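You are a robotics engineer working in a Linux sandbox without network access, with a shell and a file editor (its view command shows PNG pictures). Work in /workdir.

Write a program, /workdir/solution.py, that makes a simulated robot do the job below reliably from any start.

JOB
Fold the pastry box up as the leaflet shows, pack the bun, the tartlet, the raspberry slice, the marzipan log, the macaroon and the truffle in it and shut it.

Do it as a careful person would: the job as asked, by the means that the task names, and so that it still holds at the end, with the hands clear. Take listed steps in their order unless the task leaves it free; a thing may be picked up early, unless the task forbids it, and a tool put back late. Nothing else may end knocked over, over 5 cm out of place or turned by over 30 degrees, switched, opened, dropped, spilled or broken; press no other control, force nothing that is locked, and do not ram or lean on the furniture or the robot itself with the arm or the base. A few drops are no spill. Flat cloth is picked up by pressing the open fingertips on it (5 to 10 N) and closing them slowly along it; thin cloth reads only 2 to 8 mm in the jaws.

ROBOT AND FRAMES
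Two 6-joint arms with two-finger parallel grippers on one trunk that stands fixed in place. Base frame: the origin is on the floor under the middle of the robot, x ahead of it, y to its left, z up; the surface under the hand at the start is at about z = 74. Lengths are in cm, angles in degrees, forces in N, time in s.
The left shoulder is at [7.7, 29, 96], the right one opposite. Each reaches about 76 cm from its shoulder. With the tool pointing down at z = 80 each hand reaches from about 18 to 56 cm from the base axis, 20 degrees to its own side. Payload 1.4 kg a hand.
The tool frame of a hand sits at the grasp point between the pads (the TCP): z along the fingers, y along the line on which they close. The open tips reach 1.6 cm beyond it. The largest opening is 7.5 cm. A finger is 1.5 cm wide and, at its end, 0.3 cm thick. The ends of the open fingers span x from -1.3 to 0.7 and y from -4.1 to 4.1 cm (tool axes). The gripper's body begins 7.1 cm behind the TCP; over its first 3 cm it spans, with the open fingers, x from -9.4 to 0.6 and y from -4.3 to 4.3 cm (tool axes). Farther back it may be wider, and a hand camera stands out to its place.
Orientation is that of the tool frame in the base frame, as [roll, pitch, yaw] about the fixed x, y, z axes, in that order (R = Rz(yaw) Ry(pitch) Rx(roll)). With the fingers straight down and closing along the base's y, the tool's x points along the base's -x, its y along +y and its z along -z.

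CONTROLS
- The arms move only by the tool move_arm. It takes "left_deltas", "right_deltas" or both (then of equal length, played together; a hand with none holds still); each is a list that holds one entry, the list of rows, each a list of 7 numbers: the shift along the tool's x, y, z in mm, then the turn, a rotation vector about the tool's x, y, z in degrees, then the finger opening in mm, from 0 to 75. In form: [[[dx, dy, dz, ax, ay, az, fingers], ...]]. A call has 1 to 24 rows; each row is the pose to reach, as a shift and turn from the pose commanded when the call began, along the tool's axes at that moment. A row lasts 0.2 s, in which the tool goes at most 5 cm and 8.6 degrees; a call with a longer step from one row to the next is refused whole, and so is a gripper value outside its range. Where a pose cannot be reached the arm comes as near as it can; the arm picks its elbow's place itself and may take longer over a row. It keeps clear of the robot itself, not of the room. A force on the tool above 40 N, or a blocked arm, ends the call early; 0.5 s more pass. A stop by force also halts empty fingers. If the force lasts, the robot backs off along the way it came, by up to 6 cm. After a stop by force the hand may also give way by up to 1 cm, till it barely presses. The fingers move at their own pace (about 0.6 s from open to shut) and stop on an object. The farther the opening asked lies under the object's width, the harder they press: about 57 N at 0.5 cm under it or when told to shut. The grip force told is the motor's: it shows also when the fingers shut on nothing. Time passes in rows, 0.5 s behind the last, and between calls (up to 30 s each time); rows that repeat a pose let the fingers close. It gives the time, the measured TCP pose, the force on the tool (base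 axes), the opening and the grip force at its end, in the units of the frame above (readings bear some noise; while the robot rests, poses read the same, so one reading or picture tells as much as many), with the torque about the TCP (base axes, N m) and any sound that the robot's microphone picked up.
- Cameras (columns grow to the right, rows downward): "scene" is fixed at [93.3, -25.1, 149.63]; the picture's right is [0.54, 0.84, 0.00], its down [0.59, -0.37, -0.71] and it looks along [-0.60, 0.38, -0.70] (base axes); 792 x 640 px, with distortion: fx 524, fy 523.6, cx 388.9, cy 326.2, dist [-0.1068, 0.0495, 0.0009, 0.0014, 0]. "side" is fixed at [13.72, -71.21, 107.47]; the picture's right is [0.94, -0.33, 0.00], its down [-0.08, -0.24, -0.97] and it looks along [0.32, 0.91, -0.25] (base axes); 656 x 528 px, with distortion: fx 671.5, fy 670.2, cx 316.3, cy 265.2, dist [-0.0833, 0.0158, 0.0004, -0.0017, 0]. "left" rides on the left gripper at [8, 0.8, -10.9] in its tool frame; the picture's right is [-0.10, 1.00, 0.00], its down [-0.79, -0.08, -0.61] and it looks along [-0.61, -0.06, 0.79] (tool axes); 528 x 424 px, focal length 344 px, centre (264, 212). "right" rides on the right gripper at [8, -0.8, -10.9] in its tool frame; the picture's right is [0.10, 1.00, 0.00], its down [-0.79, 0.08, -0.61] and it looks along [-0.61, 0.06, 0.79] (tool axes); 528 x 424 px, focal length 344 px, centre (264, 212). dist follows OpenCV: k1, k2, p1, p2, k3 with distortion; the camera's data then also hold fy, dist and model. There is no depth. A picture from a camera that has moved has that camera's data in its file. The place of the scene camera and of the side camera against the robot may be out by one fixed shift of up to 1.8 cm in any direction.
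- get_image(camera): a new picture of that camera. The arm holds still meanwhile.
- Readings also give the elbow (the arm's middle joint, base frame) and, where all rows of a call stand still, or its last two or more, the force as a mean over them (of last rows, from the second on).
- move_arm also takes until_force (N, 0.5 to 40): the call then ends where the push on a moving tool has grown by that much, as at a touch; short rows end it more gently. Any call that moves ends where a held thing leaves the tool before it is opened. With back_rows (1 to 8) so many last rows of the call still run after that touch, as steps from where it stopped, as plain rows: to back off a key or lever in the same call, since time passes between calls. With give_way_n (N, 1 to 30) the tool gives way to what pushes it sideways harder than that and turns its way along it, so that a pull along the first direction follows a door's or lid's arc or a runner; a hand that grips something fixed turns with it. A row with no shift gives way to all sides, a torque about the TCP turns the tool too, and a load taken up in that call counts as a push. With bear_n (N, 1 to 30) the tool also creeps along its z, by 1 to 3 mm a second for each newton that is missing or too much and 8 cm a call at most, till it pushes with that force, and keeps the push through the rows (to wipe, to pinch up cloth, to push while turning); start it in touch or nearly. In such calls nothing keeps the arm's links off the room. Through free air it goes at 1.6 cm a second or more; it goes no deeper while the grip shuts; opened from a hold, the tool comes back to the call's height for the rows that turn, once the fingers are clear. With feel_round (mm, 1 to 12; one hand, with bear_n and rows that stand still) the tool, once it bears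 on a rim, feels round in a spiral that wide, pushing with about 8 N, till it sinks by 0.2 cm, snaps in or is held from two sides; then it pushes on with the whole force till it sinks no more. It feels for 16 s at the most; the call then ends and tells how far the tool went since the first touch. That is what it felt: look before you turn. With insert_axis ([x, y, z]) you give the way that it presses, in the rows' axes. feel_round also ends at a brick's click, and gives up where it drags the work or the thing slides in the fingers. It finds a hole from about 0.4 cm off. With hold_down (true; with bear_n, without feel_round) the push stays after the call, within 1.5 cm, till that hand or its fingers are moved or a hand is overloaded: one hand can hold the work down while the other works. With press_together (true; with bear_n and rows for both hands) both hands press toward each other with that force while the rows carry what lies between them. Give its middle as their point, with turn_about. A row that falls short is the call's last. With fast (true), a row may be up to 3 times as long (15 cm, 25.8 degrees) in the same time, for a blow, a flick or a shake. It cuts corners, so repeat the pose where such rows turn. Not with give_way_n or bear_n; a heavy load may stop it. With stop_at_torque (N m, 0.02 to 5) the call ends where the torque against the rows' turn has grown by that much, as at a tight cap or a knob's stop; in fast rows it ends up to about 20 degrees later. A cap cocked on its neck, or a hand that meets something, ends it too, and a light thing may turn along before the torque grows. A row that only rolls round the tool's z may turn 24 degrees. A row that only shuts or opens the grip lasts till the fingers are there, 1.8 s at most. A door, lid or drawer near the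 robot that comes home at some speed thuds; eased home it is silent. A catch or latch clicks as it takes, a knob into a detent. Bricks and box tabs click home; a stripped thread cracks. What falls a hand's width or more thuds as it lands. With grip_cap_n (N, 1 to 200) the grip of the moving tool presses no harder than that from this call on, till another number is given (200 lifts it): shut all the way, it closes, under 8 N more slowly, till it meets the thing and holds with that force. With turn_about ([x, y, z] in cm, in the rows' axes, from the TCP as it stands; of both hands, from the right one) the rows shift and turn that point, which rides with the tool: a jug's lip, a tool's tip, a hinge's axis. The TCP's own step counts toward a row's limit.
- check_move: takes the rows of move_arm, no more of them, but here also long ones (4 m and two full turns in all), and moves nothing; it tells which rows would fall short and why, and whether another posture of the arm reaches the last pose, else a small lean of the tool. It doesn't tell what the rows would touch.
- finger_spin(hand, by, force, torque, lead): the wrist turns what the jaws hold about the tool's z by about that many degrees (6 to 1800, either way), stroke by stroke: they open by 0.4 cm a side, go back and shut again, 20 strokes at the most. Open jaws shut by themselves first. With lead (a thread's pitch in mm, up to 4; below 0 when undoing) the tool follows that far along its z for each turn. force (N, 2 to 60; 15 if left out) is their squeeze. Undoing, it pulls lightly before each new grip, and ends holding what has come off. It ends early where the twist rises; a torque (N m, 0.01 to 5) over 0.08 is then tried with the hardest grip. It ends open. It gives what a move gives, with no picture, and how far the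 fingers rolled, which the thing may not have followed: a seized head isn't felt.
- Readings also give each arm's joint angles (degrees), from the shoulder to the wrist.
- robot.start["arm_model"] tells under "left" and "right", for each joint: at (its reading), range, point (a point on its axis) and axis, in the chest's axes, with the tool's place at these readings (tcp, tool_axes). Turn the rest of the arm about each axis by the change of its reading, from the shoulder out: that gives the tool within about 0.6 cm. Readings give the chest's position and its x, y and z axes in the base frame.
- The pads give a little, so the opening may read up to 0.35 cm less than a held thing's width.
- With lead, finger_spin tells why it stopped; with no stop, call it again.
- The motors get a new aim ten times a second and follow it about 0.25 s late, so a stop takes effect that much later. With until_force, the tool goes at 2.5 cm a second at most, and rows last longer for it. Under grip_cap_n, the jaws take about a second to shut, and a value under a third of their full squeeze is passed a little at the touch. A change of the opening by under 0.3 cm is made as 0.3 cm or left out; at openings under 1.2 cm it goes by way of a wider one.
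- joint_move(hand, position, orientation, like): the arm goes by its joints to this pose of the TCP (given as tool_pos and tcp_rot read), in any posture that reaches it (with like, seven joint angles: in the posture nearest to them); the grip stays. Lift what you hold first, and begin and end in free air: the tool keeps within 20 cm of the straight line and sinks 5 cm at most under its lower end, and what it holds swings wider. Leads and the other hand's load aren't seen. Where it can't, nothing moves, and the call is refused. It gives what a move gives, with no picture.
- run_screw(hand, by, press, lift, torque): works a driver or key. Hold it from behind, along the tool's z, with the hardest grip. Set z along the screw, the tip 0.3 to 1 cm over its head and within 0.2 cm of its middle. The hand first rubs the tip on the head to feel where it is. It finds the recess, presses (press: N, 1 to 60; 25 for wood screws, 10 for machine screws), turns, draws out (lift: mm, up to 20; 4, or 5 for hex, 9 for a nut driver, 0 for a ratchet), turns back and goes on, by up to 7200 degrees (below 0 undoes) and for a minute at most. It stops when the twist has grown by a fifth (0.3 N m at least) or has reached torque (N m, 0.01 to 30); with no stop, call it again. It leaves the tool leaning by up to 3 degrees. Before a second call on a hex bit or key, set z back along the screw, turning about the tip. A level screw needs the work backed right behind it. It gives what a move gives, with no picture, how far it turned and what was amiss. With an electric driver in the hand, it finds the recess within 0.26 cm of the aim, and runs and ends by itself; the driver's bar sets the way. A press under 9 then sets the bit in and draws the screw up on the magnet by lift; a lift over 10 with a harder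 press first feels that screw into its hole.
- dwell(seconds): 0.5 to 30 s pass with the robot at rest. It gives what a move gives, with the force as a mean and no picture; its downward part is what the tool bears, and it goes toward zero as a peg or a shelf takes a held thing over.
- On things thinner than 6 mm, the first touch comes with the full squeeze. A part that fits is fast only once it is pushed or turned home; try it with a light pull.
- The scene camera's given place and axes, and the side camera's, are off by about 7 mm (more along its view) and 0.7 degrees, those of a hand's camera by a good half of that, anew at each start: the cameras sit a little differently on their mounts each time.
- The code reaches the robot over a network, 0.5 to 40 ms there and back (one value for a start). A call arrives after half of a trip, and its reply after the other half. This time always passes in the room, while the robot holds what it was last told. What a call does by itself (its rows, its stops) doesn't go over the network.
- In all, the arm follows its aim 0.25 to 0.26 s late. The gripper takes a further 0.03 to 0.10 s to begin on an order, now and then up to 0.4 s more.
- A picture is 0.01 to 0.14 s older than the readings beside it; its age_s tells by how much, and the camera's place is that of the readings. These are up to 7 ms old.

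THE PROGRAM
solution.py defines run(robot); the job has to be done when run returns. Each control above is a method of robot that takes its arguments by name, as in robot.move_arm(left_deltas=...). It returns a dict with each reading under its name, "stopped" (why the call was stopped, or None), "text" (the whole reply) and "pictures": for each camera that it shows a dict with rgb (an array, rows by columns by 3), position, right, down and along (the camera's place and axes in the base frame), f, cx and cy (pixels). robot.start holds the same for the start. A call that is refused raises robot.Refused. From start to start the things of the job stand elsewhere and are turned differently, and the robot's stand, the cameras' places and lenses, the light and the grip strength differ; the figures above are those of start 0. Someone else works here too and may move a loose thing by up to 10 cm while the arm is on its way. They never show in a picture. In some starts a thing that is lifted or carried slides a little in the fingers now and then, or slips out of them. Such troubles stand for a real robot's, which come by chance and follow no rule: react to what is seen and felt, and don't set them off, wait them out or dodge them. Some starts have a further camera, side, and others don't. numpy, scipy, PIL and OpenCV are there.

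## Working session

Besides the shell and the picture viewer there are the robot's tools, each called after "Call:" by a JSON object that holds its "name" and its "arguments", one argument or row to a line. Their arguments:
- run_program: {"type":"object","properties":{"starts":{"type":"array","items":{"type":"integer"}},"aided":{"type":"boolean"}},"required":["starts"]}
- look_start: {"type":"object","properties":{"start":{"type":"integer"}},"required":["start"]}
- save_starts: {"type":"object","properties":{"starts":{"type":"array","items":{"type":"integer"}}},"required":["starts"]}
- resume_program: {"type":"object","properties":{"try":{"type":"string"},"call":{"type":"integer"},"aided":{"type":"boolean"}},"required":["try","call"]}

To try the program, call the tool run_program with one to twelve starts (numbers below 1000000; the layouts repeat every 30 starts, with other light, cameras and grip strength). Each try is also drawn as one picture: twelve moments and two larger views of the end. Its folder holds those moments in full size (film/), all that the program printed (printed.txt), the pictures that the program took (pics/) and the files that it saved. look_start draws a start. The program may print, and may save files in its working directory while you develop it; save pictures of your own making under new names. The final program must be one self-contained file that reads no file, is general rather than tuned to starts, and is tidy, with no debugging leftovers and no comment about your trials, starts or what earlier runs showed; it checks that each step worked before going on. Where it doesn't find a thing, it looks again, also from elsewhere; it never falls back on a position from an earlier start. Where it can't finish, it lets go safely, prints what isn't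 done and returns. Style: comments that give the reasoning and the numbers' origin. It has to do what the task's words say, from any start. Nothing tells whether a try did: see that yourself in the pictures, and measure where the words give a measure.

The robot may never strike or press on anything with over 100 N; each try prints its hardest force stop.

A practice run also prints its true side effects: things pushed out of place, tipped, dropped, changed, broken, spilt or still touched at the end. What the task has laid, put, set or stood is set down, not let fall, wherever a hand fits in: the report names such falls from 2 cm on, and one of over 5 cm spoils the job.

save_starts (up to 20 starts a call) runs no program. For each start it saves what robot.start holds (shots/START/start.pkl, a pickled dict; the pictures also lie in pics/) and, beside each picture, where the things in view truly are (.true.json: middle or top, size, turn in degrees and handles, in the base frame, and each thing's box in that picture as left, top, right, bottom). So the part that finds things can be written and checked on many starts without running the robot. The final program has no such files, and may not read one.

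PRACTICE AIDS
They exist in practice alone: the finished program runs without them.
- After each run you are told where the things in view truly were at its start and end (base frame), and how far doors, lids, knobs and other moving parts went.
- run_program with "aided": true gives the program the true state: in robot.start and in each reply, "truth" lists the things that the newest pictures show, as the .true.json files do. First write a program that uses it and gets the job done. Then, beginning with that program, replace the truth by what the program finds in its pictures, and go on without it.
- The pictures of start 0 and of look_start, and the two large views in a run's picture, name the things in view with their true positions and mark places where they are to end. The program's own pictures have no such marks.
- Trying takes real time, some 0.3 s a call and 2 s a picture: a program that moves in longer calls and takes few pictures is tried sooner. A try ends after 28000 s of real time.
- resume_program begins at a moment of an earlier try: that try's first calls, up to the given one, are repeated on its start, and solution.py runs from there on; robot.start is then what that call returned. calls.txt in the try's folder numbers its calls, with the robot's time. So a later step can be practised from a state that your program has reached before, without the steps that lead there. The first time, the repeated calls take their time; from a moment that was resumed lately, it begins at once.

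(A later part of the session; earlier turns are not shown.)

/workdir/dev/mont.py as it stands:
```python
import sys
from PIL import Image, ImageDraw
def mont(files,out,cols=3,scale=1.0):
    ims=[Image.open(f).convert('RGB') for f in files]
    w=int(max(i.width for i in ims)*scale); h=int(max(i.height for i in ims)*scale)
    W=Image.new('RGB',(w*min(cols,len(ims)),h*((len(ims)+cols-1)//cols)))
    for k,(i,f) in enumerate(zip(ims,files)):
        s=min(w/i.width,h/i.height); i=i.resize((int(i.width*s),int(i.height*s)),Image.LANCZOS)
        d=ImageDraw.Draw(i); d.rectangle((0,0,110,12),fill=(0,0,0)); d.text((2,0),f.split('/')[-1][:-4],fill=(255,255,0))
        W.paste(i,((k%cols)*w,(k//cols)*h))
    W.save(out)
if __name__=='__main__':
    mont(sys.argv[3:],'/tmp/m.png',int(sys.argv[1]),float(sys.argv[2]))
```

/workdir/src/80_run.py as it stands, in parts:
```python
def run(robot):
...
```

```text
truly, at the start (base frame, cm): pastry box middle [46.3, 25.8, 74.1], turned 11.0 degrees; bun middle [34.9, -7.4, 75.8], turned 61.0 degrees; pastry box inside top [46.3, 25.9, 74.3], turned 11.0 degrees; tartlet middle [39.6, 1.0, 75.6], turned 61.0 degrees; raspberry slice middle [42.4, -11.5, 75.7], turned 61.0 degrees; marzipan log middle [47.0, -3.1, 75.9], turned 61.0 degrees; macaroon middle [49.8, -15.6, 75.9], turned 61.0 degrees; truffle middle [54.5, -7.2, 75.9], turned 61.0 degrees; pastry box left side middle [34.9, 23.6, 74.1], turned to 0.0 degrees (shut 90.0, open 0.0); pastry box left front ear middle [37.0, 13.0, 74.1], turned to -0.0 degrees (shut 90.0, open 0.0); pastry box left back ear middle [32.9, 33.9, 74.1], turned to 0.0 degrees (shut 90.0, open 0.0); pastry box front wall middle [48.3, 15.4, 74.1], turned to -0.0 degrees (shut 90.0, open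 0.0); pastry box wall top middle [48.9, 12.7, 74.1], turned to -0.0 degrees (shut 90.0, open 0.0); pastry box back wall middle [44.3, 36.2, 74.1], turned to -0.0 degrees (shut 90.0, open 0.0); pastry box inner wall middle [49.4, 10.1, 74.1], turned to -0.0 degrees (shut 90.0, open 0.0); pastry box left lid wing middle [31.9, 44.3, 74.1], turned to 0.0 degrees (shut 90.0, open 0.0)
truly, at the end (base frame, cm): pastry box middle [39.0, 22.2, 74.1], turned -2.0 degrees; bun middle [35.0, 25.5, 75.3], turned 106.0 degrees; pastry box inside top [39.0, 22.3, 74.3], turned -2.0 degrees; tartlet middle [35.1, 19.1, 75.1], turned 108.0 degrees; raspberry slice middle [40.1, 19.5, 75.2], turned 85.0 degrees; marzipan log middle [40.0, 25.7, 75.4], turned 77.0 degrees; macaroon middle [44.6, 24.0, 75.4], turned 117.0 degrees; truffle middle [44.2, 18.6, 75.4], turned 117.0 degrees; pastry box left back ear middle [32.8, 30.2, 76.6], turned to 89.4 degrees (shut 90.0, open 0.0); pastry box back wall middle [39.3, 30.4, 76.6], turned to 87.3 degrees (shut 90.0, open 0.0); pastry box left lid wing middle [30.3, 22.9, 77.1], turned to 91.0 degrees (shut 90.0, open 0.0); pastry box left side middle [29.8, 22.5, 76.6], turned to 89.4 degrees (shut 90.0, open 0.0); pastry box lid middle [39.0, 22.9, 79.0], turned to 92.3 degrees (shut 90.0, open 0.0); pastry box right back ear middle [45.7, 29.8, 76.6], turned to 89.4 degrees (shut 90.0, open 0.0); pastry box left front ear middle [32.5, 14.6, 76.6], turned to 89.6 degrees (shut 90.0, open 0.0); pastry box right lid wing middle [47.7, 22.2, 77.1], turned to 89.3 degrees (shut 90.0, open 0.0)
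truly, parts that move: pastry box left side turns from 90 (shut) to 0 (open) degrees: 0 at the start, 0 to 137.2 on the way, 89.4 at the end; pastry box left front ear turns from 90 (shut) to 0 (open) degrees: -0 at the start, -3.8 to 148.5 on the way, 89.6 at the end; pastry box left back ear turns from 90 (shut) to 0 (open) degrees: 0 at the start, -4 to 151.4 on the way, 89.4 at the end; pastry box front wall turns from 90 (shut) to 0 (open) degrees: -0 at the start, -2.6 to 91.6 on the way, 89.5 at the end; pastry box wall top turns from 90 (shut) to 0 (open) degrees: -0 at the start, -0.2 to 106.5 on the way, 81.3 at the end; pastry box back wall turns from 90 (shut) to 0 (open) degrees: -0 at the start, -0.9 to 90.5 on the way, 87.3 at the end; pastry box inner wall turns from 90 (shut) to 0 (open) degrees: -0 at the start, -3.6 to 109.1 on the way, 97.7 at the end; pastry box left lid wing turns from 90 (shut) to 0 (open) degrees: 0 at the start, 0 to 153.4 on the way, 91 at the end
The box is folded, packed and shut.

start 4017: the program ran to its end; ended at 2120 s after 869 calls; force stops 0; side effects: none; picture: runs/114_start4017/film.png
truly, at the start (base frame, cm): pastry box middle [44.3, 17.4, 74.1], turned -90.0 degrees; bun middle [57.5, -28.3, 75.8], turned 147.0 degrees; pastry box inside top [44.4, 17.4, 74.3], turned -90.0 degrees; tartlet middle [49.5, -23.0, 75.6], turned 147.0 degrees; raspberry slice middle [62.2, -21.2, 75.7], turned 147.0 degrees; marzipan log middle [54.2, -15.9, 75.9], turned 147.0 degrees; macaroon middle [66.9, -14.1, 75.9], turned 147.0 degrees; truffle middle [58.9, -8.8, 75.9], turned 147.0 degrees; pastry box wall top middle [30.9, 17.3, 74.1], turned to -0.0 degrees (shut 90.0, open 0.0); pastry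 box right front ear middle [33.6, 5.8, 74.1], turned to -0.0 degrees (shut 90.0, open 0.0); pastry box front wall middle [33.7, 17.3, 74.1], turned to -0.0 degrees (shut 90.0, open 0.0); pastry box inner wall middle [28.2, 17.3, 74.1], turned to 0.0 degrees (shut 90.0, open 0.0); pastry box right side middle [44.3, 5.8, 74.1], turned to 0.0 degrees (shut 90.0, open 0.0); pastry box left front ear middle [33.4, 28.9, 74.1], turned to -0.0 degrees (shut 90.0, open 0.0); pastry box left side middle [44.2, 28.9, 74.1], turned to 0.0 degrees (shut 90.0, open 0.0); pastry box right back ear middle [54.8, 5.9, 74.1], turned to 0.0 degrees (shut 90.0, open 0.0)
truly, at the end (base frame, cm): pastry box middle [35.1, 16.6, 74.1], turned 0.0 degrees; bun middle [31.4, 19.4, 75.3], turned -120.0 degrees; pastry box inside top [35.1, 16.8, 74.3], turned 0.0 degrees; tartlet middle [31.2, 13.1, 75.1], turned -136.0 degrees; raspberry slice middle [36.3, 13.2, 75.2], turned -92.0 degrees; marzipan log middle [36.1, 20.2, 75.4], turned -101.0 degrees; macaroon middle [40.1, 18.2, 75.4], turned -138.0 degrees; truffle middle [40.5, 11.9, 75.4], turned -145.0 degrees; pastry box left back ear middle [28.6, 24.4, 76.6], turned to 89.4 degrees (shut 90.0, open 0.0); pastry box back wall middle [35.1, 24.9, 76.6], turned to 87.4 degrees (shut 90.0, open 0.0); pastry box right back ear middle [41.5, 24.5, 76.6], turned to 89.5 degrees (shut 90.0, open 0.0); pastry box left lid wing middle [26.5, 17.0, 77.1], turned to 91.6 degrees (shut 90.0, open 0.0); pastry box lid middle [35.1, 17.3, 78.9], turned to 92.7 degrees (shut 90.0, open 0.0); pastry box left side middle [25.9, 16.6, 76.6], turned to 89.5 degrees (shut 90.0, open 0.0); pastry box right lid wing middle [43.8, 17.1, 77.1], turned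 to 89.4 degrees (shut 90.0, open 0.0); pastry box right side middle [44.3, 16.7, 76.6], turned to 89.5 degrees (shut 90.0, open 0.0)
truly, parts that move: pastry box wall top turns from 90 (shut) to 0 (open) degrees: -0 at the start, -0.5 to 107.7 on the way, 81.2 at the end; pastry box right front ear turns from 90 (shut) to 0 (open) degrees: -0 at the start, -8.7 to 149.2 on the way, 89.6 at the end; pastry box front wall turns from 90 (shut) to 0 (open) degrees: -0 at the start, -3.3 to 90.2 on the way, 89.5 at the end; pastry box inner wall turns from 90 (shut) to 0 (open) degrees: 0 at the start, -3.3 to 109.3 on the way, 97.9 at the end; pastry box right side turns from 90 (shut) to 0 (open) degrees: 0 at the start, 0 to 138.7 on the way, 89.5 at the end; pastry box left front ear turns from 90 (shut) to 0 (open) degrees: -0 at the start, -4.8 to 148.8 on the way, 89.6 at the end; pastry box left side turns from 90 (shut) to 0 (open) degrees: 0 at the start, 0 to 137.9 on the way, 89.5 at the end; pastry box right back ear turns from 90 (shut) to 0 (open) degrees: 0 at the start, -8.7 to 152.5 on the way, 89.5 at the end
The box is folded, packed and shut.

start 4018: the program ran to its end; ended at 1912 s after 790 calls; force stops 0; side effects: none; picture: runs/114_start4018/film.png
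truly, at the start (base frame, cm): pastry box middle [44.1, 26.8, 74.1], turned 16.0 degrees; bun middle [64.3, -2.4, 75.8], turned -89.0 degrees; pastry box inside top [44.0, 26.9, 74.3], turned 16.0 degrees; tartlet middle [64.5, -12.0, 75.6], turned -89.0 degrees; raspberry slice middle [55.8, -2.5, 75.7], turned -89.0 degrees; marzipan log middle [56.0, -12.1, 75.9], turned -89.0 degrees; macaroon middle [47.3, -2.7, 75.9], turned -89.0 degrees; truffle middle [47.5, -12.3, 75.9], turned -89.0 degrees; pastry box left front ear middle [36.0, 13.2, 74.1], turned to -0.0 degrees (shut 90.0, open 0.0); pastry box left side middle [33.0, 23.6, 74.1], turned to 0.0 degrees (shut 90.0, open 0.0); pastry box front wall middle [47.0, 16.6, 74.1], turned to -0.0 degrees (shut 90.0, open 0.0); pastry box left back ear middle [30.1, 33.7, 74.1], turned to 0.0 degrees (shut 90.0, open 0.0); pastry box wall top middle [47.8, 14.0, 74.1], turned to -0.0 degrees (shut 90.0, open 0.0); pastry box inner wall middle [48.5, 11.4, 74.1], turned to -0.0 degrees (shut 90.0, open 0.0); pastry box back wall middle [41.2, 36.9, 74.1], turned to -0.0 degrees (shut 90.0, open 0.0); pastry box left lid wing middle [28.2, 44.0, 74.1], turned to 0.0 degrees (shut 90.0, open 0.0)
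truly, at the end (base frame, cm): pastry box middle [38.7, 13.8, 74.1], turned -4.0 degrees; bun middle [34.9, 17.0, 75.3], turned -33.0 degrees; pastry box inside top [38.8, 14.0, 74.3], turned -4.0 degrees; tartlet middle [34.4, 11.1, 75.1], turned -24.0 degrees; raspberry slice middle [39.7, 10.7, 75.2], turned -95.0 degrees; marzipan log middle [39.9, 17.3, 75.4], turned -104.0 degrees; macaroon middle [44.1, 15.3, 75.4], turned -36.0 degrees; truffle middle [43.9, 9.8, 75.4], turned -29.0 degrees; pastry box left back ear middle [32.9, 22.1, 76.5], turned to 89.9 degrees (shut 90.0, open 0.0); pastry box back wall middle [39.3, 22.1, 76.6], turned to 87.4 degrees (shut 90.0, open 0.0); pastry box left lid wing middle [30.1, 14.9, 77.1], turned to 90.2 degrees (shut 90.0, open 0.0); pastry box left side middle [29.6, 14.5, 76.6], turned to 89.9 degrees (shut 90.0, open 0.0); pastry box right back ear middle [45.8, 21.2, 76.6], turned to 89.7 degrees (shut 90.0, open 0.0); pastry box lid middle [38.8, 14.5, 78.9], turned to 92.7 degrees (shut 90.0, open 0.0); pastry box right lid wing middle [47.4, 13.6, 77.1], turned to 91.6 degrees (shut 90.0, open 0.0)
truly, parts that move: pastry box left front ear turns from 90 (shut) to 0 (open) degrees: -0 at the start, -2.8 to 148.7 on the way, 89.6 at the end; pastry box left side turns from 90 (shut) to 0 (open) degrees: 0 at the start, 0 to 136.5 on the way, 89.9 at the end; pastry box front wall turns from 90 (shut) to 0 (open) degrees: -0 at the start, -1.4 to 91.4 on the way, 89.5 at the end; pastry box left back ear turns from 90 (shut) to 0 (open) degrees: 0 at the start, -2.9 to 152.2 on the way, 89.9 at the end; pastry box wall top turns from 90 (shut) to 0 (open) degrees: -0 at the start, -0.2 to 106.6 on the way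, 80.6 at the end; pastry box inner wall turns from 90 (shut) to 0 (open) degrees: -0 at the start, -3 to 108.1 on the way, 98.4 at the end; pastry box back wall turns from 90 (shut) to 0 (open) degrees: -0 at the start, -0.8 to 90.5 on the way, 87.4 at the end; pastry box left lid wing turns from 90 (shut) to 0 (open) degrees: 0 at the start, 0 to 152.1 on the way, 90.2 at the end
The box is folded, packed and shut.

start 4019: the program ran to its end; ended at 2127 s after 896 calls; force stops 1, the hardest at 40 N; side effects: none; picture: runs/114_start4019/film.png
truly, at the start (base frame, cm): pastry box middle [41.9, 23.5, 74.1], turned -96.0 degrees; bun middle [27.6, -2.3, 75.8], turned -7.0 degrees; pastry box inside top [42.1, 23.5, 74.3], turned -96.0 degrees; tartlet middle [37.1, -3.5, 75.6], turned -7.0 degrees; raspberry slice middle [26.5, -10.7, 75.7], turned -7.0 degrees; marzipan log middle [36.1, -11.9, 75.9], turned -7.0 degrees; macaroon middle [25.5, -19.1, 75.9], turned -7.0 degrees; truffle middle [35.0, -20.3, 75.9], turned -7.0 degrees; pastry board middle [31.3, -11.3, 74.4], turned -7.0 degrees; pastry box front wall middle [31.4, 24.6, 74.1], turned to -0.0 degrees (shut 90.0, open 0.0); pastry box right side middle [40.7, 12.0, 74.1], turned to 0.0 degrees (shut 90.0, open 0.0); pastry box wall top middle [28.7, 24.9, 74.1], turned to -0.0 degrees (shut 90.0, open 0.0); pastry box right front ear middle [30.0, 13.2, 74.1], turned to -0.0 degrees (shut 90.0, open 0.0); pastry box inner wall middle [26.0, 25.2, 74.1], turned to 0.0 degrees (shut 90.0, open 0.0); pastry box back wall middle [52.4, 22.4, 74.1], turned to -0.0 degrees (shut 90.0, open 0.0); pastry box left side middle [43.1, 35.0, 74.1], turned to 0.0 degrees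 (shut 90.0, open 0.0)
truly, at the end (base frame, cm): pastry box middle [34.5, 16.3, 74.1], turned -1.0 degrees; bun middle [30.4, 19.2, 75.3], turned 31.0 degrees; pastry box inside top [34.5, 16.5, 74.3], turned -1.0 degrees; tartlet middle [30.3, 13.0, 75.1], turned 40.0 degrees; raspberry slice middle [35.4, 12.9, 75.2], turned 86.0 degrees; marzipan log middle [35.6, 19.6, 75.4], turned 78.0 degrees; truffle middle [39.7, 12.8, 75.4], turned 59.0 degrees; pastry box left back ear middle [28.2, 24.3, 76.6], turned to 89.4 degrees (shut 90.0, open 0.0); pastry box back wall middle [34.7, 24.6, 76.6], turned to 87.4 degrees (shut 90.0, open 0.0); pastry box right back ear middle [41.1, 24.0, 76.6], turned to 89.4 degrees (shut 90.0, open 0.0); pastry box left lid wing middle [25.8, 17.0, 77.1], turned to 90.0 degrees (shut 90.0, open 0.0); pastry box lid middle [34.5, 17.1, 78.9], turned to 92.8 degrees (shut 90.0, open 0.0); pastry box left side middle [25.3, 16.6, 76.6], turned to 89.7 degrees (shut 90.0, open 0.0); pastry box right lid wing middle [43.2, 16.5, 77.1], turned to 89.8 degrees (shut 90.0, open 0.0); pastry board middle [31.3, -11.3, 74.4], turned -7.0 degrees; pastry box right side middle [43.6, 16.1, 76.6], turned to 89.5 degrees (shut 90.0, open 0.0)
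truly, parts that move: pastry box front wall turns from 90 (shut) to 0 (open) degrees: -0 at the start, -1.2 to 90.8 on the way, 89.5 at the end; pastry box right side turns from 90 (shut) to 0 (open) degrees: 0 at the start, 0 to 139.5 on the way, 89.5 at the end; pastry box wall top turns from 90 (shut) to 0 (open) degrees: -0 at the start, -0.2 to 107.7 on the way, 81.3 at the end; pastry box right front ear turns from 90 (shut) to 0 (open) degrees: -0 at the start, -7 to 149.1 on the way, 89.6 at the end; pastry box inner wall turns from 90 (shut) to 0 (open) degrees: 0 at the start, -2.4 to 108.6 on the way, 97.8 at the end; pastry box back wall turns from 90 (shut) to 0 (open) degrees: -0 at the start, -1.1 to 90.5 on the way, 87.4 at the end; pastry box left side turns from 90 (shut) to 0 (open) degrees: 0 at the start, 0 to 137.1 on the way, 89.7 at the end; pastry box right back ear turns from 90 (shut) to 0 (open) degrees: 0 at the start, -7.3 to 152.9 on the way, 89.4 at the end
The box is folded, packed and shut.

start 4020: the program ran to its end; ended at 2068 s after 849 calls; force stops 0; side effects: none; picture: runs/114_start4020/film.png
truly, at the start (base frame, cm): pastry box middle [32.1, 24.5, 74.1], turned -8.0 degrees; bun middle [49.1, -23.4, 75.8], turned 162.0 degrees; pastry box inside top [32.1, 24.6, 74.3], turned -8.0 degrees; tartlet middle [40.0, -20.3, 75.6], turned 162.0 degrees; raspberry slice middle [51.8, -15.3, 75.7], turned 162.0 degrees; marzipan log middle [42.7, -12.3, 75.9], turned 162.0 degrees; macaroon middle [54.5, -7.2, 75.9], turned 162.0 degrees; truffle middle [45.4, -4.2, 75.9], turned 162.0 degrees; pastry box front wall middle [30.7, 14.0, 74.1], turned to -0.0 degrees (shut 90.0, open 0.0); pastry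 box wall top middle [30.3, 11.3, 74.1], turned to -0.0 degrees (shut 90.0, open 0.0); pastry box inner wall middle [30.0, 8.6, 74.1], turned to -0.0 degrees (shut 90.0, open 0.0); pastry box right front ear middle [42.1, 12.3, 74.1], turned to -0.0 degrees (shut 90.0, open 0.0); pastry box left front ear middle [19.2, 15.4, 74.1], turned to -0.0 degrees (shut 90.0, open 0.0); pastry box right side middle [43.6, 22.9, 74.1], turned to 0.0 degrees (shut 90.0, open 0.0); pastry board middle [47.2, -13.8, 74.4], turned 162.0 degrees; pastry box left side middle [20.7, 26.0, 74.1], turned to 0.0 degrees (shut 90.0, open 0.0)
truly, at the end (base frame, cm): pastry box middle [38.5, 15.0, 74.1], turned 3.0 degrees; bun middle [34.4, 17.1, 75.3], turned -114.0 degrees; pastry box inside top [38.5, 15.2, 74.3], turned 3.0 degrees; tartlet middle [34.9, 11.0, 75.1], turned -126.0 degrees; raspberry slice middle [39.9, 11.4, 75.2], turned -87.0 degrees; marzipan log middle [39.4, 17.7, 75.4], turned -97.0 degrees; macaroon middle [44.0, 16.4, 75.4], turned -147.0 degrees; truffle middle [44.3, 11.2, 75.4], turned -151.0 degrees; pastry box left back ear middle [31.6, 22.5, 76.6], turned to 89.4 degrees (shut 90.0, open 0.0); pastry box back wall middle [38.1, 23.2, 76.6], turned to 87.4 degrees (shut 90.0, open 0.0); pastry box right back ear middle [44.6, 23.2, 76.6], turned to 89.4 degrees (shut 90.0, open 0.0); pastry box left lid wing middle [29.9, 14.9, 77.1], turned to 92.4 degrees (shut 90.0, open 0.0); pastry box lid middle [38.5, 15.7, 78.9], turned to 92.9 degrees (shut 90.0, open 0.0); pastry box left side middle [29.4, 14.5, 76.6], turned to 89.5 degrees (shut 90.0, open 0.0); pastry box right lid wing middle [47.2, 15.9, 77.1], turned to 89.0 degrees (shut 90.0, open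 0.0); pastry box leaflet middle [63.5, 57.5, 87.3], turned -73.0 degrees
truly, parts that move: pastry box front wall turns from 90 (shut) to 0 (open) degrees: -0 at the start, -2.2 to 91.1 on the way, 89.5 at the end; pastry box wall top turns from 90 (shut) to 0 (open) degrees: -0 at the start, -0.2 to 107.6 on the way, 81 at the end; pastry box inner wall turns from 90 (shut) to 0 (open) degrees: -0 at the start, -3.2 to 108.6 on the way, 98.1 at the end; pastry box right front ear turns from 90 (shut) to 0 (open) degrees: -0 at the start, -7 to 149.3 on the way, 89.6 at the end; pastry box left front ear turns from 90 (shut) to 0 (open) degrees: -0 at the start, -3.2 to 148.7 on the way, 89.6 at the end; pastry box right side turns from 90 (shut) to 0 (open) degrees: 0 at the start, 0 to 139.5 on the way, 89.5 at the end; pastry box left side turns from 90 (shut) to 0 (open) degrees: 0 at the start, 0 to 136.8 on the way, 89.5 at the end; pastry box back wall turns from 90 (shut) to 0 (open) degrees: -0 at the start, -1.2 to 90.5 on the way, 87.4 at the end
The box is folded, packed and shut.

start 4021: the program ran to its end; ended at 2252 s after 975 calls; force stops 2, the hardest at 40 N; side effects: none; picture: runs/114_start4021/film.png
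truly, at the start (base frame, cm): pastry box middle [43.3, 36.1, 74.1], turned -12.0 degrees; bun middle [59.8, -12.9, 75.8], turned -172.0 degrees; pastry box inside top [43.3, 36.3, 74.3], turned -12.0 degrees; tartlet middle [50.3, -14.3, 75.6], turned -172.0 degrees; raspberry slice middle [58.5, -4.5, 75.7], turned -172.0 degrees; marzipan log middle [49.1, -5.9, 75.9], turned -172.0 degrees; macaroon middle [57.3, 3.9, 75.9], turned -172.0 degrees; truffle middle [47.8, 2.5, 75.9], turned -172.0 degrees; pastry box left front ear middle [29.8, 28.0, 74.1], turned to -0.0 degrees (shut 90.0, open 0.0); pastry box wall top middle [40.5, 23.1, 74.1], turned to -0.0 degrees (shut 90.0, open 0.0); pastry box inner wall middle [40.0, 20.5, 74.1], turned to -0.0 degrees (shut 90.0, open 0.0); pastry box front wall middle [41.1, 25.8, 74.1], turned to -0.0 degrees (shut 90.0, open 0.0); pastry box left side middle [32.0, 38.5, 74.1], turned to 0.0 degrees (shut 90.0, open 0.0); pastry box right front ear middle [52.4, 23.2, 74.1], turned to -0.0 degrees (shut 90.0, open 0.0); pastry box right side middle [54.6, 33.7, 74.1], turned to 0.0 degrees (shut 90.0, open 0.0); pastry box left back ear middle [34.2, 48.8, 74.1], turned to 0.0 degrees (shut 90.0, open 0.0)
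truly, at the end (base frame, cm): pastry box middle [35.0, 16.4, 74.1], turned 2.0 degrees; bun middle [30.9, 19.5, 75.3], turned -96.0 degrees; pastry box inside top [35.0, 16.6, 74.3], turned 2.0 degrees; tartlet middle [31.2, 12.8, 75.1], turned -64.0 degrees; raspberry slice middle [36.2, 13.3, 75.2], turned -91.0 degrees; marzipan log middle [35.9, 19.7, 75.4], turned -98.0 degrees; macaroon middle [40.1, 18.4, 75.4], turned -116.0 degrees; truffle middle [40.4, 13.0, 75.4], turned -120.0 degrees; pastry box left back ear middle [28.3, 24.0, 76.6], turned to 89.5 degrees (shut 90.0, open 0.0); pastry box back wall middle [34.8, 24.7, 76.6], turned to 87.4 degrees (shut 90.0, open 0.0); pastry box right back ear middle [41.2, 24.5, 76.6], turned to 89.5 degrees (shut 90.0, open 0.0); pastry box left lid wing middle [26.3, 16.5, 77.0], turned to 88.3 degrees (shut 90.0, open 0.0); pastry box lid middle [35.0, 17.1, 78.9], turned to 93.1 degrees (shut 90.0, open 0.0); pastry box left side middle [25.9, 16.1, 76.6], turned to 89.5 degrees (shut 90.0, open 0.0); pastry box right lid wing middle [43.7, 17.1, 77.0], turned to 89.6 degrees (shut 90.0, open 0.0); pastry box right side middle [44.2, 16.7, 76.6], turned to 89.7 degrees (shut 90.0, open 0.0)
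truly, parts that move: pastry box left front ear turns from 90 (shut) to 0 (open) degrees: -0 at the start, -2.5 to 148.8 on the way, 89.6 at the end; pastry box wall top turns from 90 (shut) to 0 (open) degrees: -0 at the start, -0.2 to 107.2 on the way, 81.2 at the end; pastry box inner wall turns from 90 (shut) to 0 (open) degrees: -0 at the start, -2.7 to 108.6 on the way, 97.9 at the end; pastry box front wall turns from 90 (shut) to 0 (open) degrees: -0 at the start, -1.3 to 90.7 on the way, 89.5 at the end; pastry box left side turns from 90 (shut) to 0 (open) degrees: 0 at the start, 0 to 136.3 on the way, 89.5 at the end; pastry box right front ear turns from 90 (shut) to 0 (open) degrees: -0 at the start, -9.3 to 149.2 on the way, 89.6 at the end; pastry box right side turns from 90 (shut) to 0 (open) degrees: 0 at the start, 0 to 139 on the way, 89.7 at the end; pastry box left back ear turns from 90 (shut) to 0 (open) degrees: 0 at the start, -2.7 to 151.5 on the way, 89.5 at the end
The box is folded, packed and shut.
```

View /workdir/runs/114_start4019/film.png

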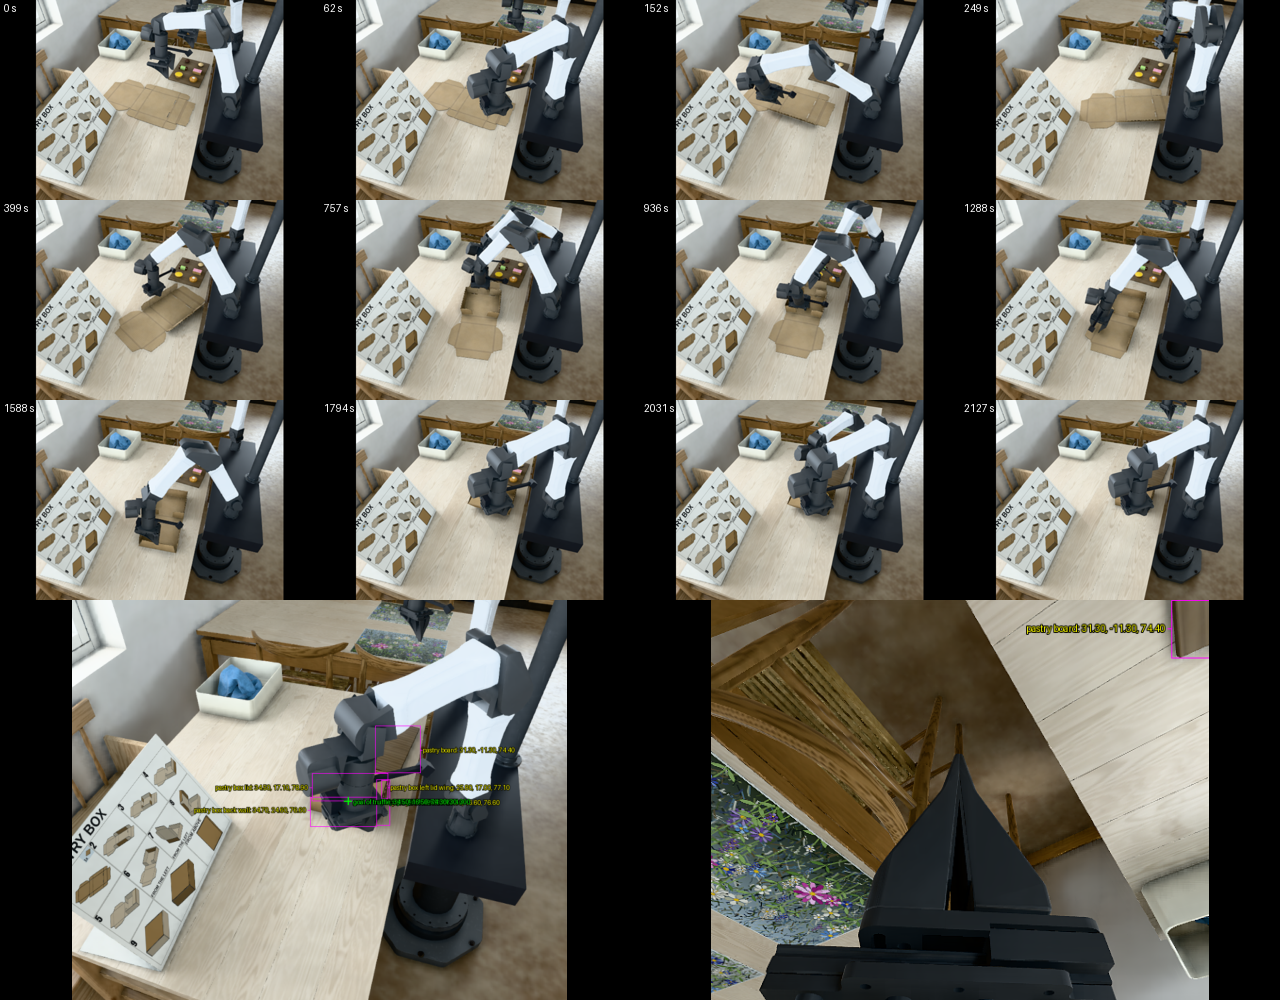

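```bash
cd /workdir; ls runs/114_start4019 runs/114_start4019/film; ls runs/114_start4019/pics | grep png | tail -22 | tr '\n' ' '; head -5 runs/114_start4019/calls.txt; df -h /workdir | tail -1
```

```text
runs/114_start4019:
calls.txt
film
film.png
pics
printed.txt
solution.py

runs/114_start4019/film:
00_0s.png
01_62s.png
02_152s.png
03_249s.png
04_399s.png
05_757s.png
06_936s.png
07_1288s.png
08_1588s.png
09_1794s.png
10_2031s.png
11_2127s.png
856_right.png 859_right.png 869_scene.png 870_right.png 876_right.png 878_right.png 881_right.png 892_scene.png 893_right.png 899_right.png 901_right.png 904_right.png 916_scene.png 917_right.png 923_right.png 925_scene.png 927_right.png 932_left.png 950_left.png 953_left.png 955_left.png 957_left.png 1 3.8 s move_arm
2 3.8 s get_image
3 12.7 s move_arm
4 13.4 s move_arm
5 13.4 s get_image
/dev/vda        252G   21G   61G  26% /
```

```bash
cd /workdir; cat > dev/ends.py <<'E'
# the last look into the open box, and the last picture of the shut one, for every start of a run
import sys,glob,re,subprocess
ins,outs=[],[]
for d in sorted(glob.glob(f'/workdir/runs/{sys.argv[1]}_*')):
    P=sorted(glob.glob(d+'/pics/*.png'),key=lambda f:int(re.search(r'(\d+)_\w+\.png',f)[1]))
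    last=max(i for i,f in enumerate(P) if 'scene' in f)
    ins.append([f for f in P[:last] if 'right' in f][-1]); outs.append(P[-1])
subprocess.run(['python','/workdir/dev/mont.py','4','0.62']+(ins if sys.argv[2]=='in' else outs))
E
python dev/ends.py 114 in; cp /tmp/m.png /tmp/in.png; python dev/ends.py 114 out; cp /tmp/m.png /tmp/out.png
```

```text
(no output)
```

View /tmp/in.png

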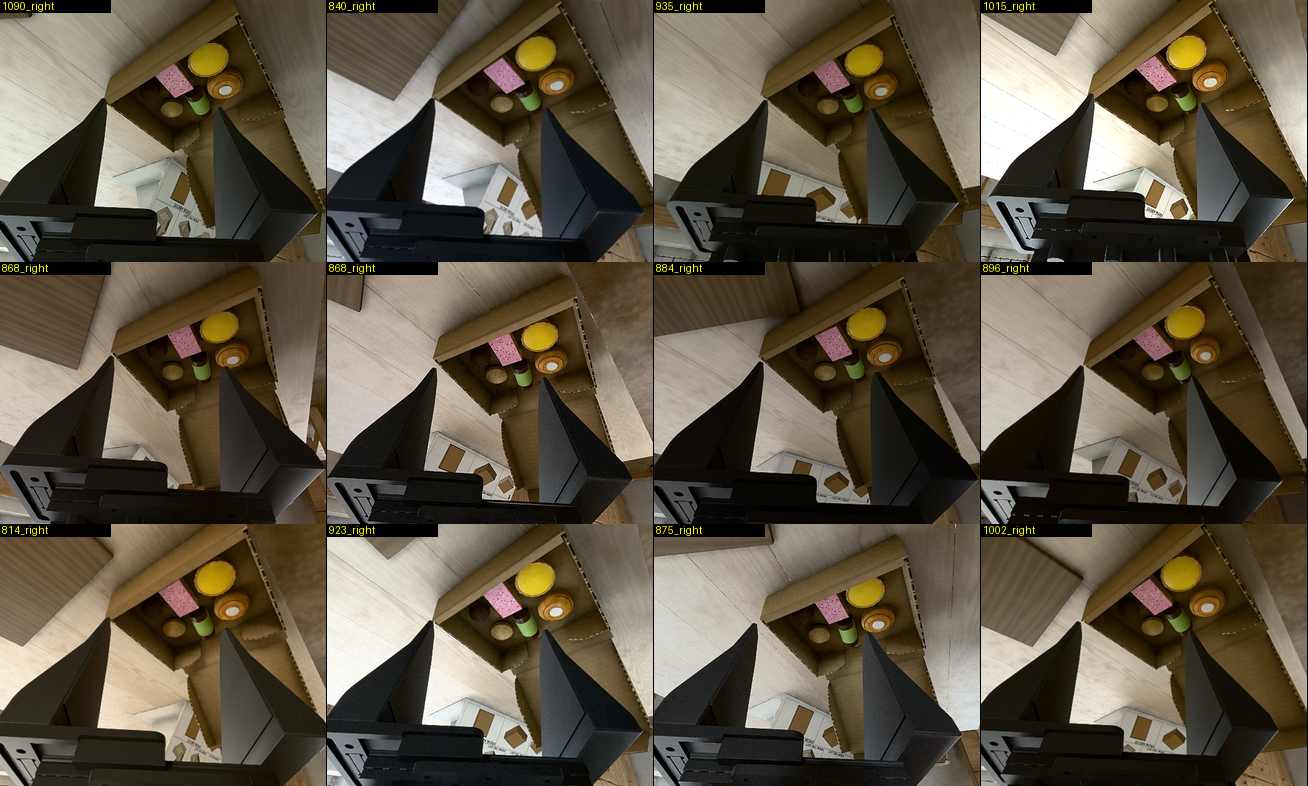

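View /tmp/out.png

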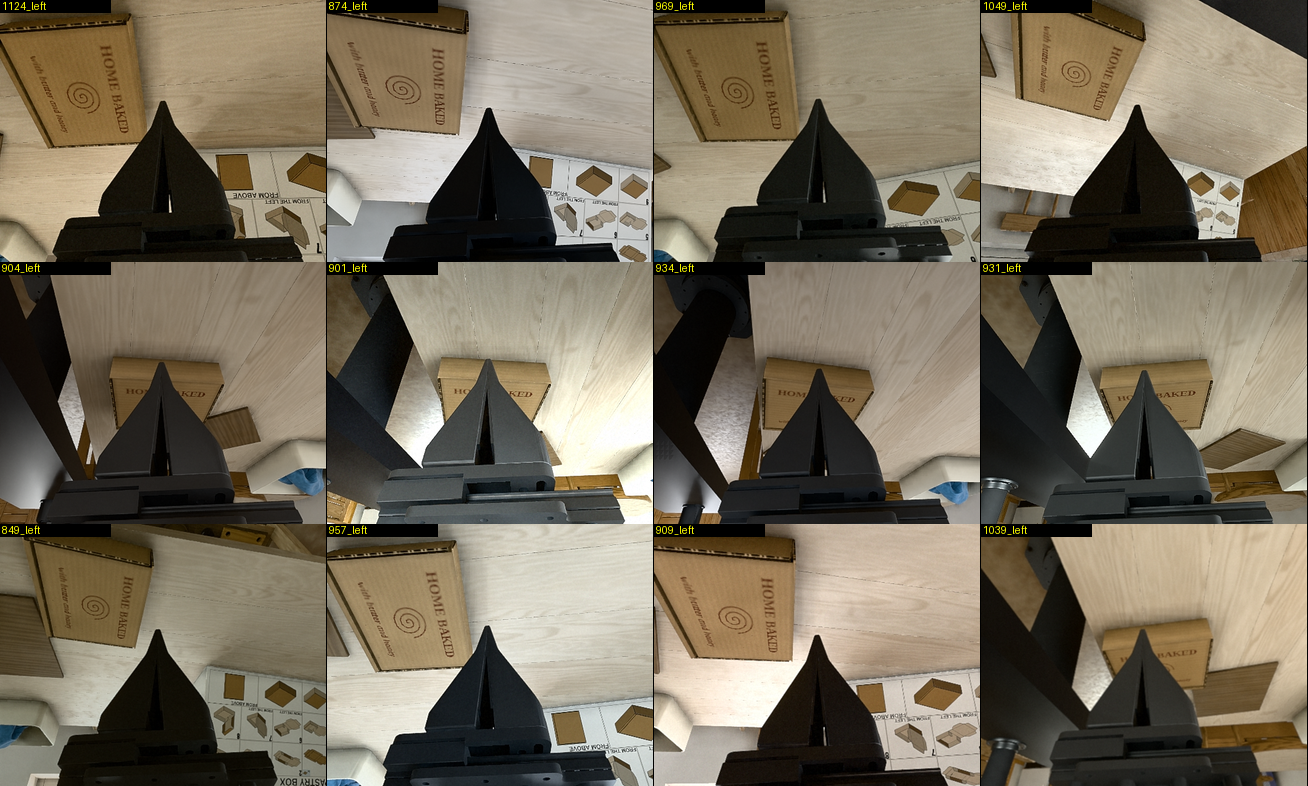

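Call:
{"name": "run_program", "arguments": {
  "starts": [4022,4023,4024,4025,4026,4027,4028,4029,4030,4031,4032,4033]
}}

```text
start 4022: the program ran to its end; ended at 1618 s after 654 calls; force stops 1, the hardest at 40 N; side effects: none; picture: runs/115_start4022/film.png
truly, at the start (base frame, cm): pastry box middle [42.6, 13.8, 74.1], turned -84.0 degrees; bun middle [51.2, -19.1, 75.8], turned -117.0 degrees; pastry box inside top [42.8, 13.8, 74.3], turned -84.0 degrees; tartlet middle [46.8, -27.6, 75.6], turned -117.0 degrees; raspberry slice middle [43.6, -15.2, 75.7], turned -117.0 degrees; marzipan log middle [39.2, -23.7, 75.9], turned -117.0 degrees; macaroon middle [36.0, -11.3, 75.9], turned -117.0 degrees; truffle middle [31.7, -19.8, 75.9], turned -117.0 degrees; pastry box right front ear middle [33.2, 1.1, 74.1], turned to -0.0 degrees (shut 90.0, open 0.0); pastry box inner wall middle [26.7, 12.0, 74.1], turned to 0.0 degrees (shut 90.0, open 0.0); pastry box wall top middle [29.4, 12.3, 74.1], turned to -0.0 degrees (shut 90.0, open 0.0); pastry box front wall middle [32.1, 12.6, 74.1], turned to -0.0 degrees (shut 90.0, open 0.0); pastry box right side middle [43.9, 2.3, 74.1], turned to 0.0 degrees (shut 90.0, open 0.0); pastry box left front ear middle [30.6, 24.1, 74.1], turned to -0.0 degrees (shut 90.0, open 0.0); pastry box left side middle [41.3, 25.3, 74.1], turned to 0.0 degrees (shut 90.0, open 0.0); pastry box right back ear middle [54.4, 3.5, 74.1], turned to 0.0 degrees (shut 90.0, open 0.0)
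truly, at the end (base frame, cm): pastry box middle [38.3, 21.9, 74.1], turned -1.0 degrees; bun middle [51.2, -19.1, 75.8], turned -117.0 degrees; pastry box inside top [38.3, 22.1, 74.3], turned -1.0 degrees; tartlet middle [46.8, -27.6, 75.6], turned -117.0 degrees; raspberry slice middle [43.6, -15.2, 75.7], turned -117.0 degrees; marzipan log middle [39.2, -23.7, 75.9], turned -117.0 degrees; macaroon middle [36.0, -11.3, 75.9], turned -117.0 degrees; truffle middle [31.7, -19.8, 75.9], turned -117.0 degrees; pastry box left lid wing middle [28.1, 43.0, 74.2], turned to 0.1 degrees (shut 90.0, open 0.0); pastry box left back ear middle [31.6, 29.9, 76.9], turned to 89.4 degrees (shut 90.0, open 0.0); pastry box lid middle [38.6, 42.6, 74.2], turned to -0.0 degrees (shut 90.0, open 0.0); pastry box lid flap middle [38.8, 52.2, 74.2], turned to 0.0 degrees (shut 90.0, open 0.0); pastry box back wall middle [38.5, 32.5, 74.2], turned to 0.0 degrees (shut 90.0, open 0.0); pastry box left side middle [28.8, 22.1, 76.5], turned to 81.8 degrees (shut 90.0, open 0.0); pastry box right back ear middle [45.2, 29.7, 76.9], turned to 89.7 degrees (shut 90.0, open 0.0); pastry box right lid wing middle [49.2, 42.7, 74.2], turned to 0.1 degrees (shut 90.0, open 0.0)
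truly, parts that move: pastry box right front ear turns from 90 (shut) to 0 (open) degrees: -0 at the start, -8.7 to 149.1 on the way, 88.1 at the end; pastry box inner wall turns from 90 (shut) to 0 (open) degrees: 0 at the start, -3.4 to 109.8 on the way, 63.4 at the end; pastry box wall top turns from 90 (shut) to 0 (open) degrees: -0 at the start, -0.2 to 107.3 on the way, 23.6 at the end; pastry box front wall turns from 90 (shut) to 0 (open) degrees: -0 at the start, -2.2 to 91.4 on the way, 52.6 at the end; pastry box right side turns from 90 (shut) to 0 (open) degrees: 0 at the start, 0 to 138.7 on the way, 82.4 at the end; pastry box left front ear turns from 90 (shut) to 0 (open) degrees: -0 at the start, -4.9 to 149 on the way, 87.5 at the end; pastry box left side turns from 90 (shut) to 0 (open) degrees: 0 at the start, 0 to 137.9 on the way, 81.8 at the end; pastry box right back ear turns from 90 (shut) to 0 (open) degrees: 0 at the start, -8.7 to 152.7 on the way, 89.7 at the end
Stopped: the front wall isn't locked.  Not done: lock the front wall, fold the left lid wing, fold the right lid wing, fold the lid flap, fold the back wall, pack the bun, pack the tartlet, pack the raspberry slice, pack the marzipan log, pack the macaroon, pack the truffle, check that all are packed, shut the box.

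start 4023: the program ran to its end; ended at 2232 s after 946 calls; force stops 1, the hardest at 40 N; side effects: none; picture: runs/115_start4023/film.png
truly, at the start (base frame, cm): pastry box middle [37.6, 29.9, 74.1], turned -104.0 degrees; bun middle [43.6, 3.5, 75.8], turned -17.0 degrees; pastry box inside top [37.7, 29.8, 74.3], turned -104.0 degrees; tartlet middle [52.8, 0.7, 75.6], turned -17.0 degrees; raspberry slice middle [41.1, -4.6, 75.7], turned -17.0 degrees; marzipan log middle [50.3, -7.4, 75.9], turned -17.0 degrees; macaroon middle [38.6, -12.7, 75.9], turned -17.0 degrees; truffle middle [47.8, -15.6, 75.9], turned -17.0 degrees; pastry box right side middle [34.8, 18.6, 74.1], turned to 0.0 degrees (shut 90.0, open 0.0); pastry box right back ear middle [45.0, 16.2, 74.1], turned to 0.0 degrees (shut 90.0, open 0.0); pastry box right front ear middle [24.4, 21.2, 74.1], turned to -0.0 degrees (shut 90.0, open 0.0); pastry box back wall middle [47.8, 27.4, 74.1], turned to -0.0 degrees (shut 90.0, open 0.0); pastry box front wall middle [27.3, 32.4, 74.1], turned to -0.0 degrees (shut 90.0, open 0.0); pastry box wall top middle [24.6, 33.0, 74.1], turned to -0.0 degrees (shut 90.0, open 0.0); pastry box right lid wing middle [55.4, 14.7, 74.1], turned to 0.0 degrees (shut 90.0, open 0.0); pastry box inner wall middle [22.0, 33.7, 74.1], turned to 0.0 degrees (shut 90.0, open 0.0)
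truly, at the end (base frame, cm): pastry box middle [33.9, 17.7, 74.1], turned 3.0 degrees; bun middle [29.5, 20.3, 75.3], turned 36.0 degrees; pastry box inside top [33.9, 17.8, 74.3], turned 3.0 degrees; tartlet middle [29.8, 14.3, 75.1], turned 46.0 degrees; raspberry slice middle [35.0, 14.4, 75.2], turned 90.0 degrees; marzipan log middle [34.4, 21.0, 75.4], turned 83.0 degrees; truffle middle [39.2, 14.5, 75.4], turned 50.0 degrees; pastry box left back ear middle [26.9, 25.1, 76.6], turned to 89.4 degrees (shut 90.0, open 0.0); pastry box back wall middle [33.4, 25.9, 76.6], turned to 87.3 degrees (shut 90.0, open 0.0); pastry box right back ear middle [39.9, 25.9, 76.6], turned to 89.4 degrees (shut 90.0, open 0.0); pastry box lid middle [33.8, 18.4, 79.0], turned to 92.4 degrees (shut 90.0, open 0.0); pastry box left lid wing middle [25.1, 17.6, 77.1], turned to 88.0 degrees (shut 90.0, open 0.0); pastry box left side middle [24.7, 17.1, 76.6], turned to 89.5 degrees (shut 90.0, open 0.0); pastry box right lid wing middle [42.6, 18.6, 77.1], turned to 89.3 degrees (shut 90.0, open 0.0); pastry box right side middle [43.0, 18.2, 76.6], turned to 89.5 degrees (shut 90.0, open 0.0); pastry box wall top middle [34.3, 9.8, 79.0], turned to 81.6 degrees (shut 90.0, open 0.0)
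truly, parts that move: pastry box right side turns from 90 (shut) to 0 (open) degrees: 0 at the start, 0 to 139.5 on the way, 89.5 at the end; pastry box right back ear turns from 90 (shut) to 0 (open) degrees: 0 at the start, -7.3 to 152.8 on the way, 89.4 at the end; pastry box right front ear turns from 90 (shut) to 0 (open) degrees: -0 at the start, -7 to 149 on the way, 89.6 at the end; pastry box back wall turns from 90 (shut) to 0 (open) degrees: -0 at the start, -1 to 90.6 on the way, 87.3 at the end; pastry box front wall turns from 90 (shut) to 0 (open) degrees: -0 at the start, -1.6 to 90.7 on the way, 89.5 at the end; pastry box wall top turns from 90 (shut) to 0 (open) degrees: -0 at the start, -0.2 to 106.6 on the way, 81.6 at the end; pastry box right lid wing turns from 90 (shut) to 0 (open) degrees: 0 at the start, 0 to 150 on the way, 89.3 at the end; pastry box inner wall turns from 90 (shut) to 0 (open) degrees: 0 at the start, -2.8 to 108.5 on the way, 97.4 at the end
The box is folded, packed and shut.

start 4024: the program ran to its end; ended at 1896 s after 786 calls; force stops 0; side effects: none; picture: runs/115_start4024/film.png
truly, at the start (base frame, cm): pastry box middle [43.9, 24.2, 74.1], turned -102.0 degrees; bun middle [55.9, 1.2, 75.8], turned -86.0 degrees; pastry box inside top [44.0, 24.2, 74.3], turned -102.0 degrees; tartlet middle [56.5, -8.4, 75.6], turned -86.0 degrees; raspberry slice middle [47.4, 0.7, 75.7], turned -86.0 degrees; marzipan log middle [48.1, -8.9, 75.9], turned -86.0 degrees; macaroon middle [39.0, 0.1, 75.9], turned -86.0 degrees; truffle middle [39.6, -9.5, 75.9], turned -86.0 degrees; pastry box right front ear middle [31.0, 15.1, 74.1], turned to -0.0 degrees (shut 90.0, open 0.0); pastry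 box right side middle [41.5, 12.9, 74.1], turned to 0.0 degrees (shut 90.0, open 0.0); pastry box front wall middle [33.5, 26.4, 74.1], turned to -0.0 degrees (shut 90.0, open 0.0); pastry box wall top middle [30.9, 27.0, 74.1], turned to -0.0 degrees (shut 90.0, open 0.0); pastry box inner wall middle [28.2, 27.5, 74.1], turned to -0.0 degrees (shut 90.0, open 0.0); pastry box right back ear middle [51.8, 10.7, 74.1], turned to 0.0 degrees (shut 90.0, open 0.0); pastry board middle [47.8, -4.1, 74.4], turned -86.0 degrees; pastry box back wall middle [54.2, 22.0, 74.1], turned to -0.0 degrees (shut 90.0, open 0.0)
truly, at the end (base frame, cm): pastry box middle [35.1, 17.0, 74.1], turned -2.0 degrees; bun middle [31.2, 20.6, 75.3], turned -39.0 degrees; pastry box inside top [35.1, 17.2, 74.3], turned -2.0 degrees; tartlet middle [30.9, 14.6, 75.1], turned -29.0 degrees; raspberry slice middle [36.0, 13.8, 75.2], turned -93.0 degrees; marzipan log middle [36.0, 20.6, 75.4], turned -104.0 degrees; macaroon middle [40.1, 18.4, 75.4], turned -51.0 degrees; truffle middle [40.3, 13.4, 75.4], turned -40.0 degrees; pastry box left back ear middle [29.0, 25.1, 76.5], turned to 89.8 degrees (shut 90.0, open 0.0); pastry box back wall middle [35.5, 25.2, 76.6], turned to 87.4 degrees (shut 90.0, open 0.0); pastry box right back ear middle [41.9, 24.6, 76.6], turned to 89.4 degrees (shut 90.0, open 0.0); pastry box left lid wing middle [26.4, 17.8, 77.0], turned to 89.3 degrees (shut 90.0, open 0.0); pastry box left side middle [26.0, 17.4, 76.6], turned to 90.4 degrees (shut 90.0, open 0.0); pastry box lid middle [35.1, 17.7, 78.8], turned to 93.3 degrees (shut 90.0, open 0.0); pastry box right lid wing middle [43.7, 17.0, 77.0], turned to 93.2 degrees (shut 90.0, open 0.0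); pastry box right side middle [44.3, 16.6, 76.6], turned to 89.5 degrees (shut 90.0, open 0.0)
truly, parts that move: pastry box right front ear turns from 90 (shut) to 0 (open) degrees: -0 at the start, -5.8 to 149.1 on the way, 89.6 at the end; pastry box right side turns from 90 (shut) to 0 (open) degrees: 0 at the start, 0 to 138.5 on the way, 89.5 at the end; pastry box front wall turns from 90 (shut) to 0 (open) degrees: -0 at the start, -2.4 to 90.9 on the way, 89.5 at the end; pastry box wall top turns from 90 (shut) to 0 (open) degrees: -0 at the start, -0.2 to 106.6 on the way, 81.5 at the end; pastry box inner wall turns from 90 (shut) to 0 (open) degrees: -0 at the start, -3.5 to 109.7 on the way, 97.5 at the end; pastry box right back ear turns from 90 (shut) to 0 (open) degrees: 0 at the start, -5.9 to 152.6 on the way, 89.4 at the end; pastry box back wall turns from 90 (shut) to 0 (open) degrees: -0 at the start, -0.3 to 90.5 on the way, 87.4 at the end; pastry box left side turns from 90 (shut) to 0 (open) degrees: 0 at the start, 0 to 138.7 on the way, 90.4 at the end
The box is folded, packed and shut.

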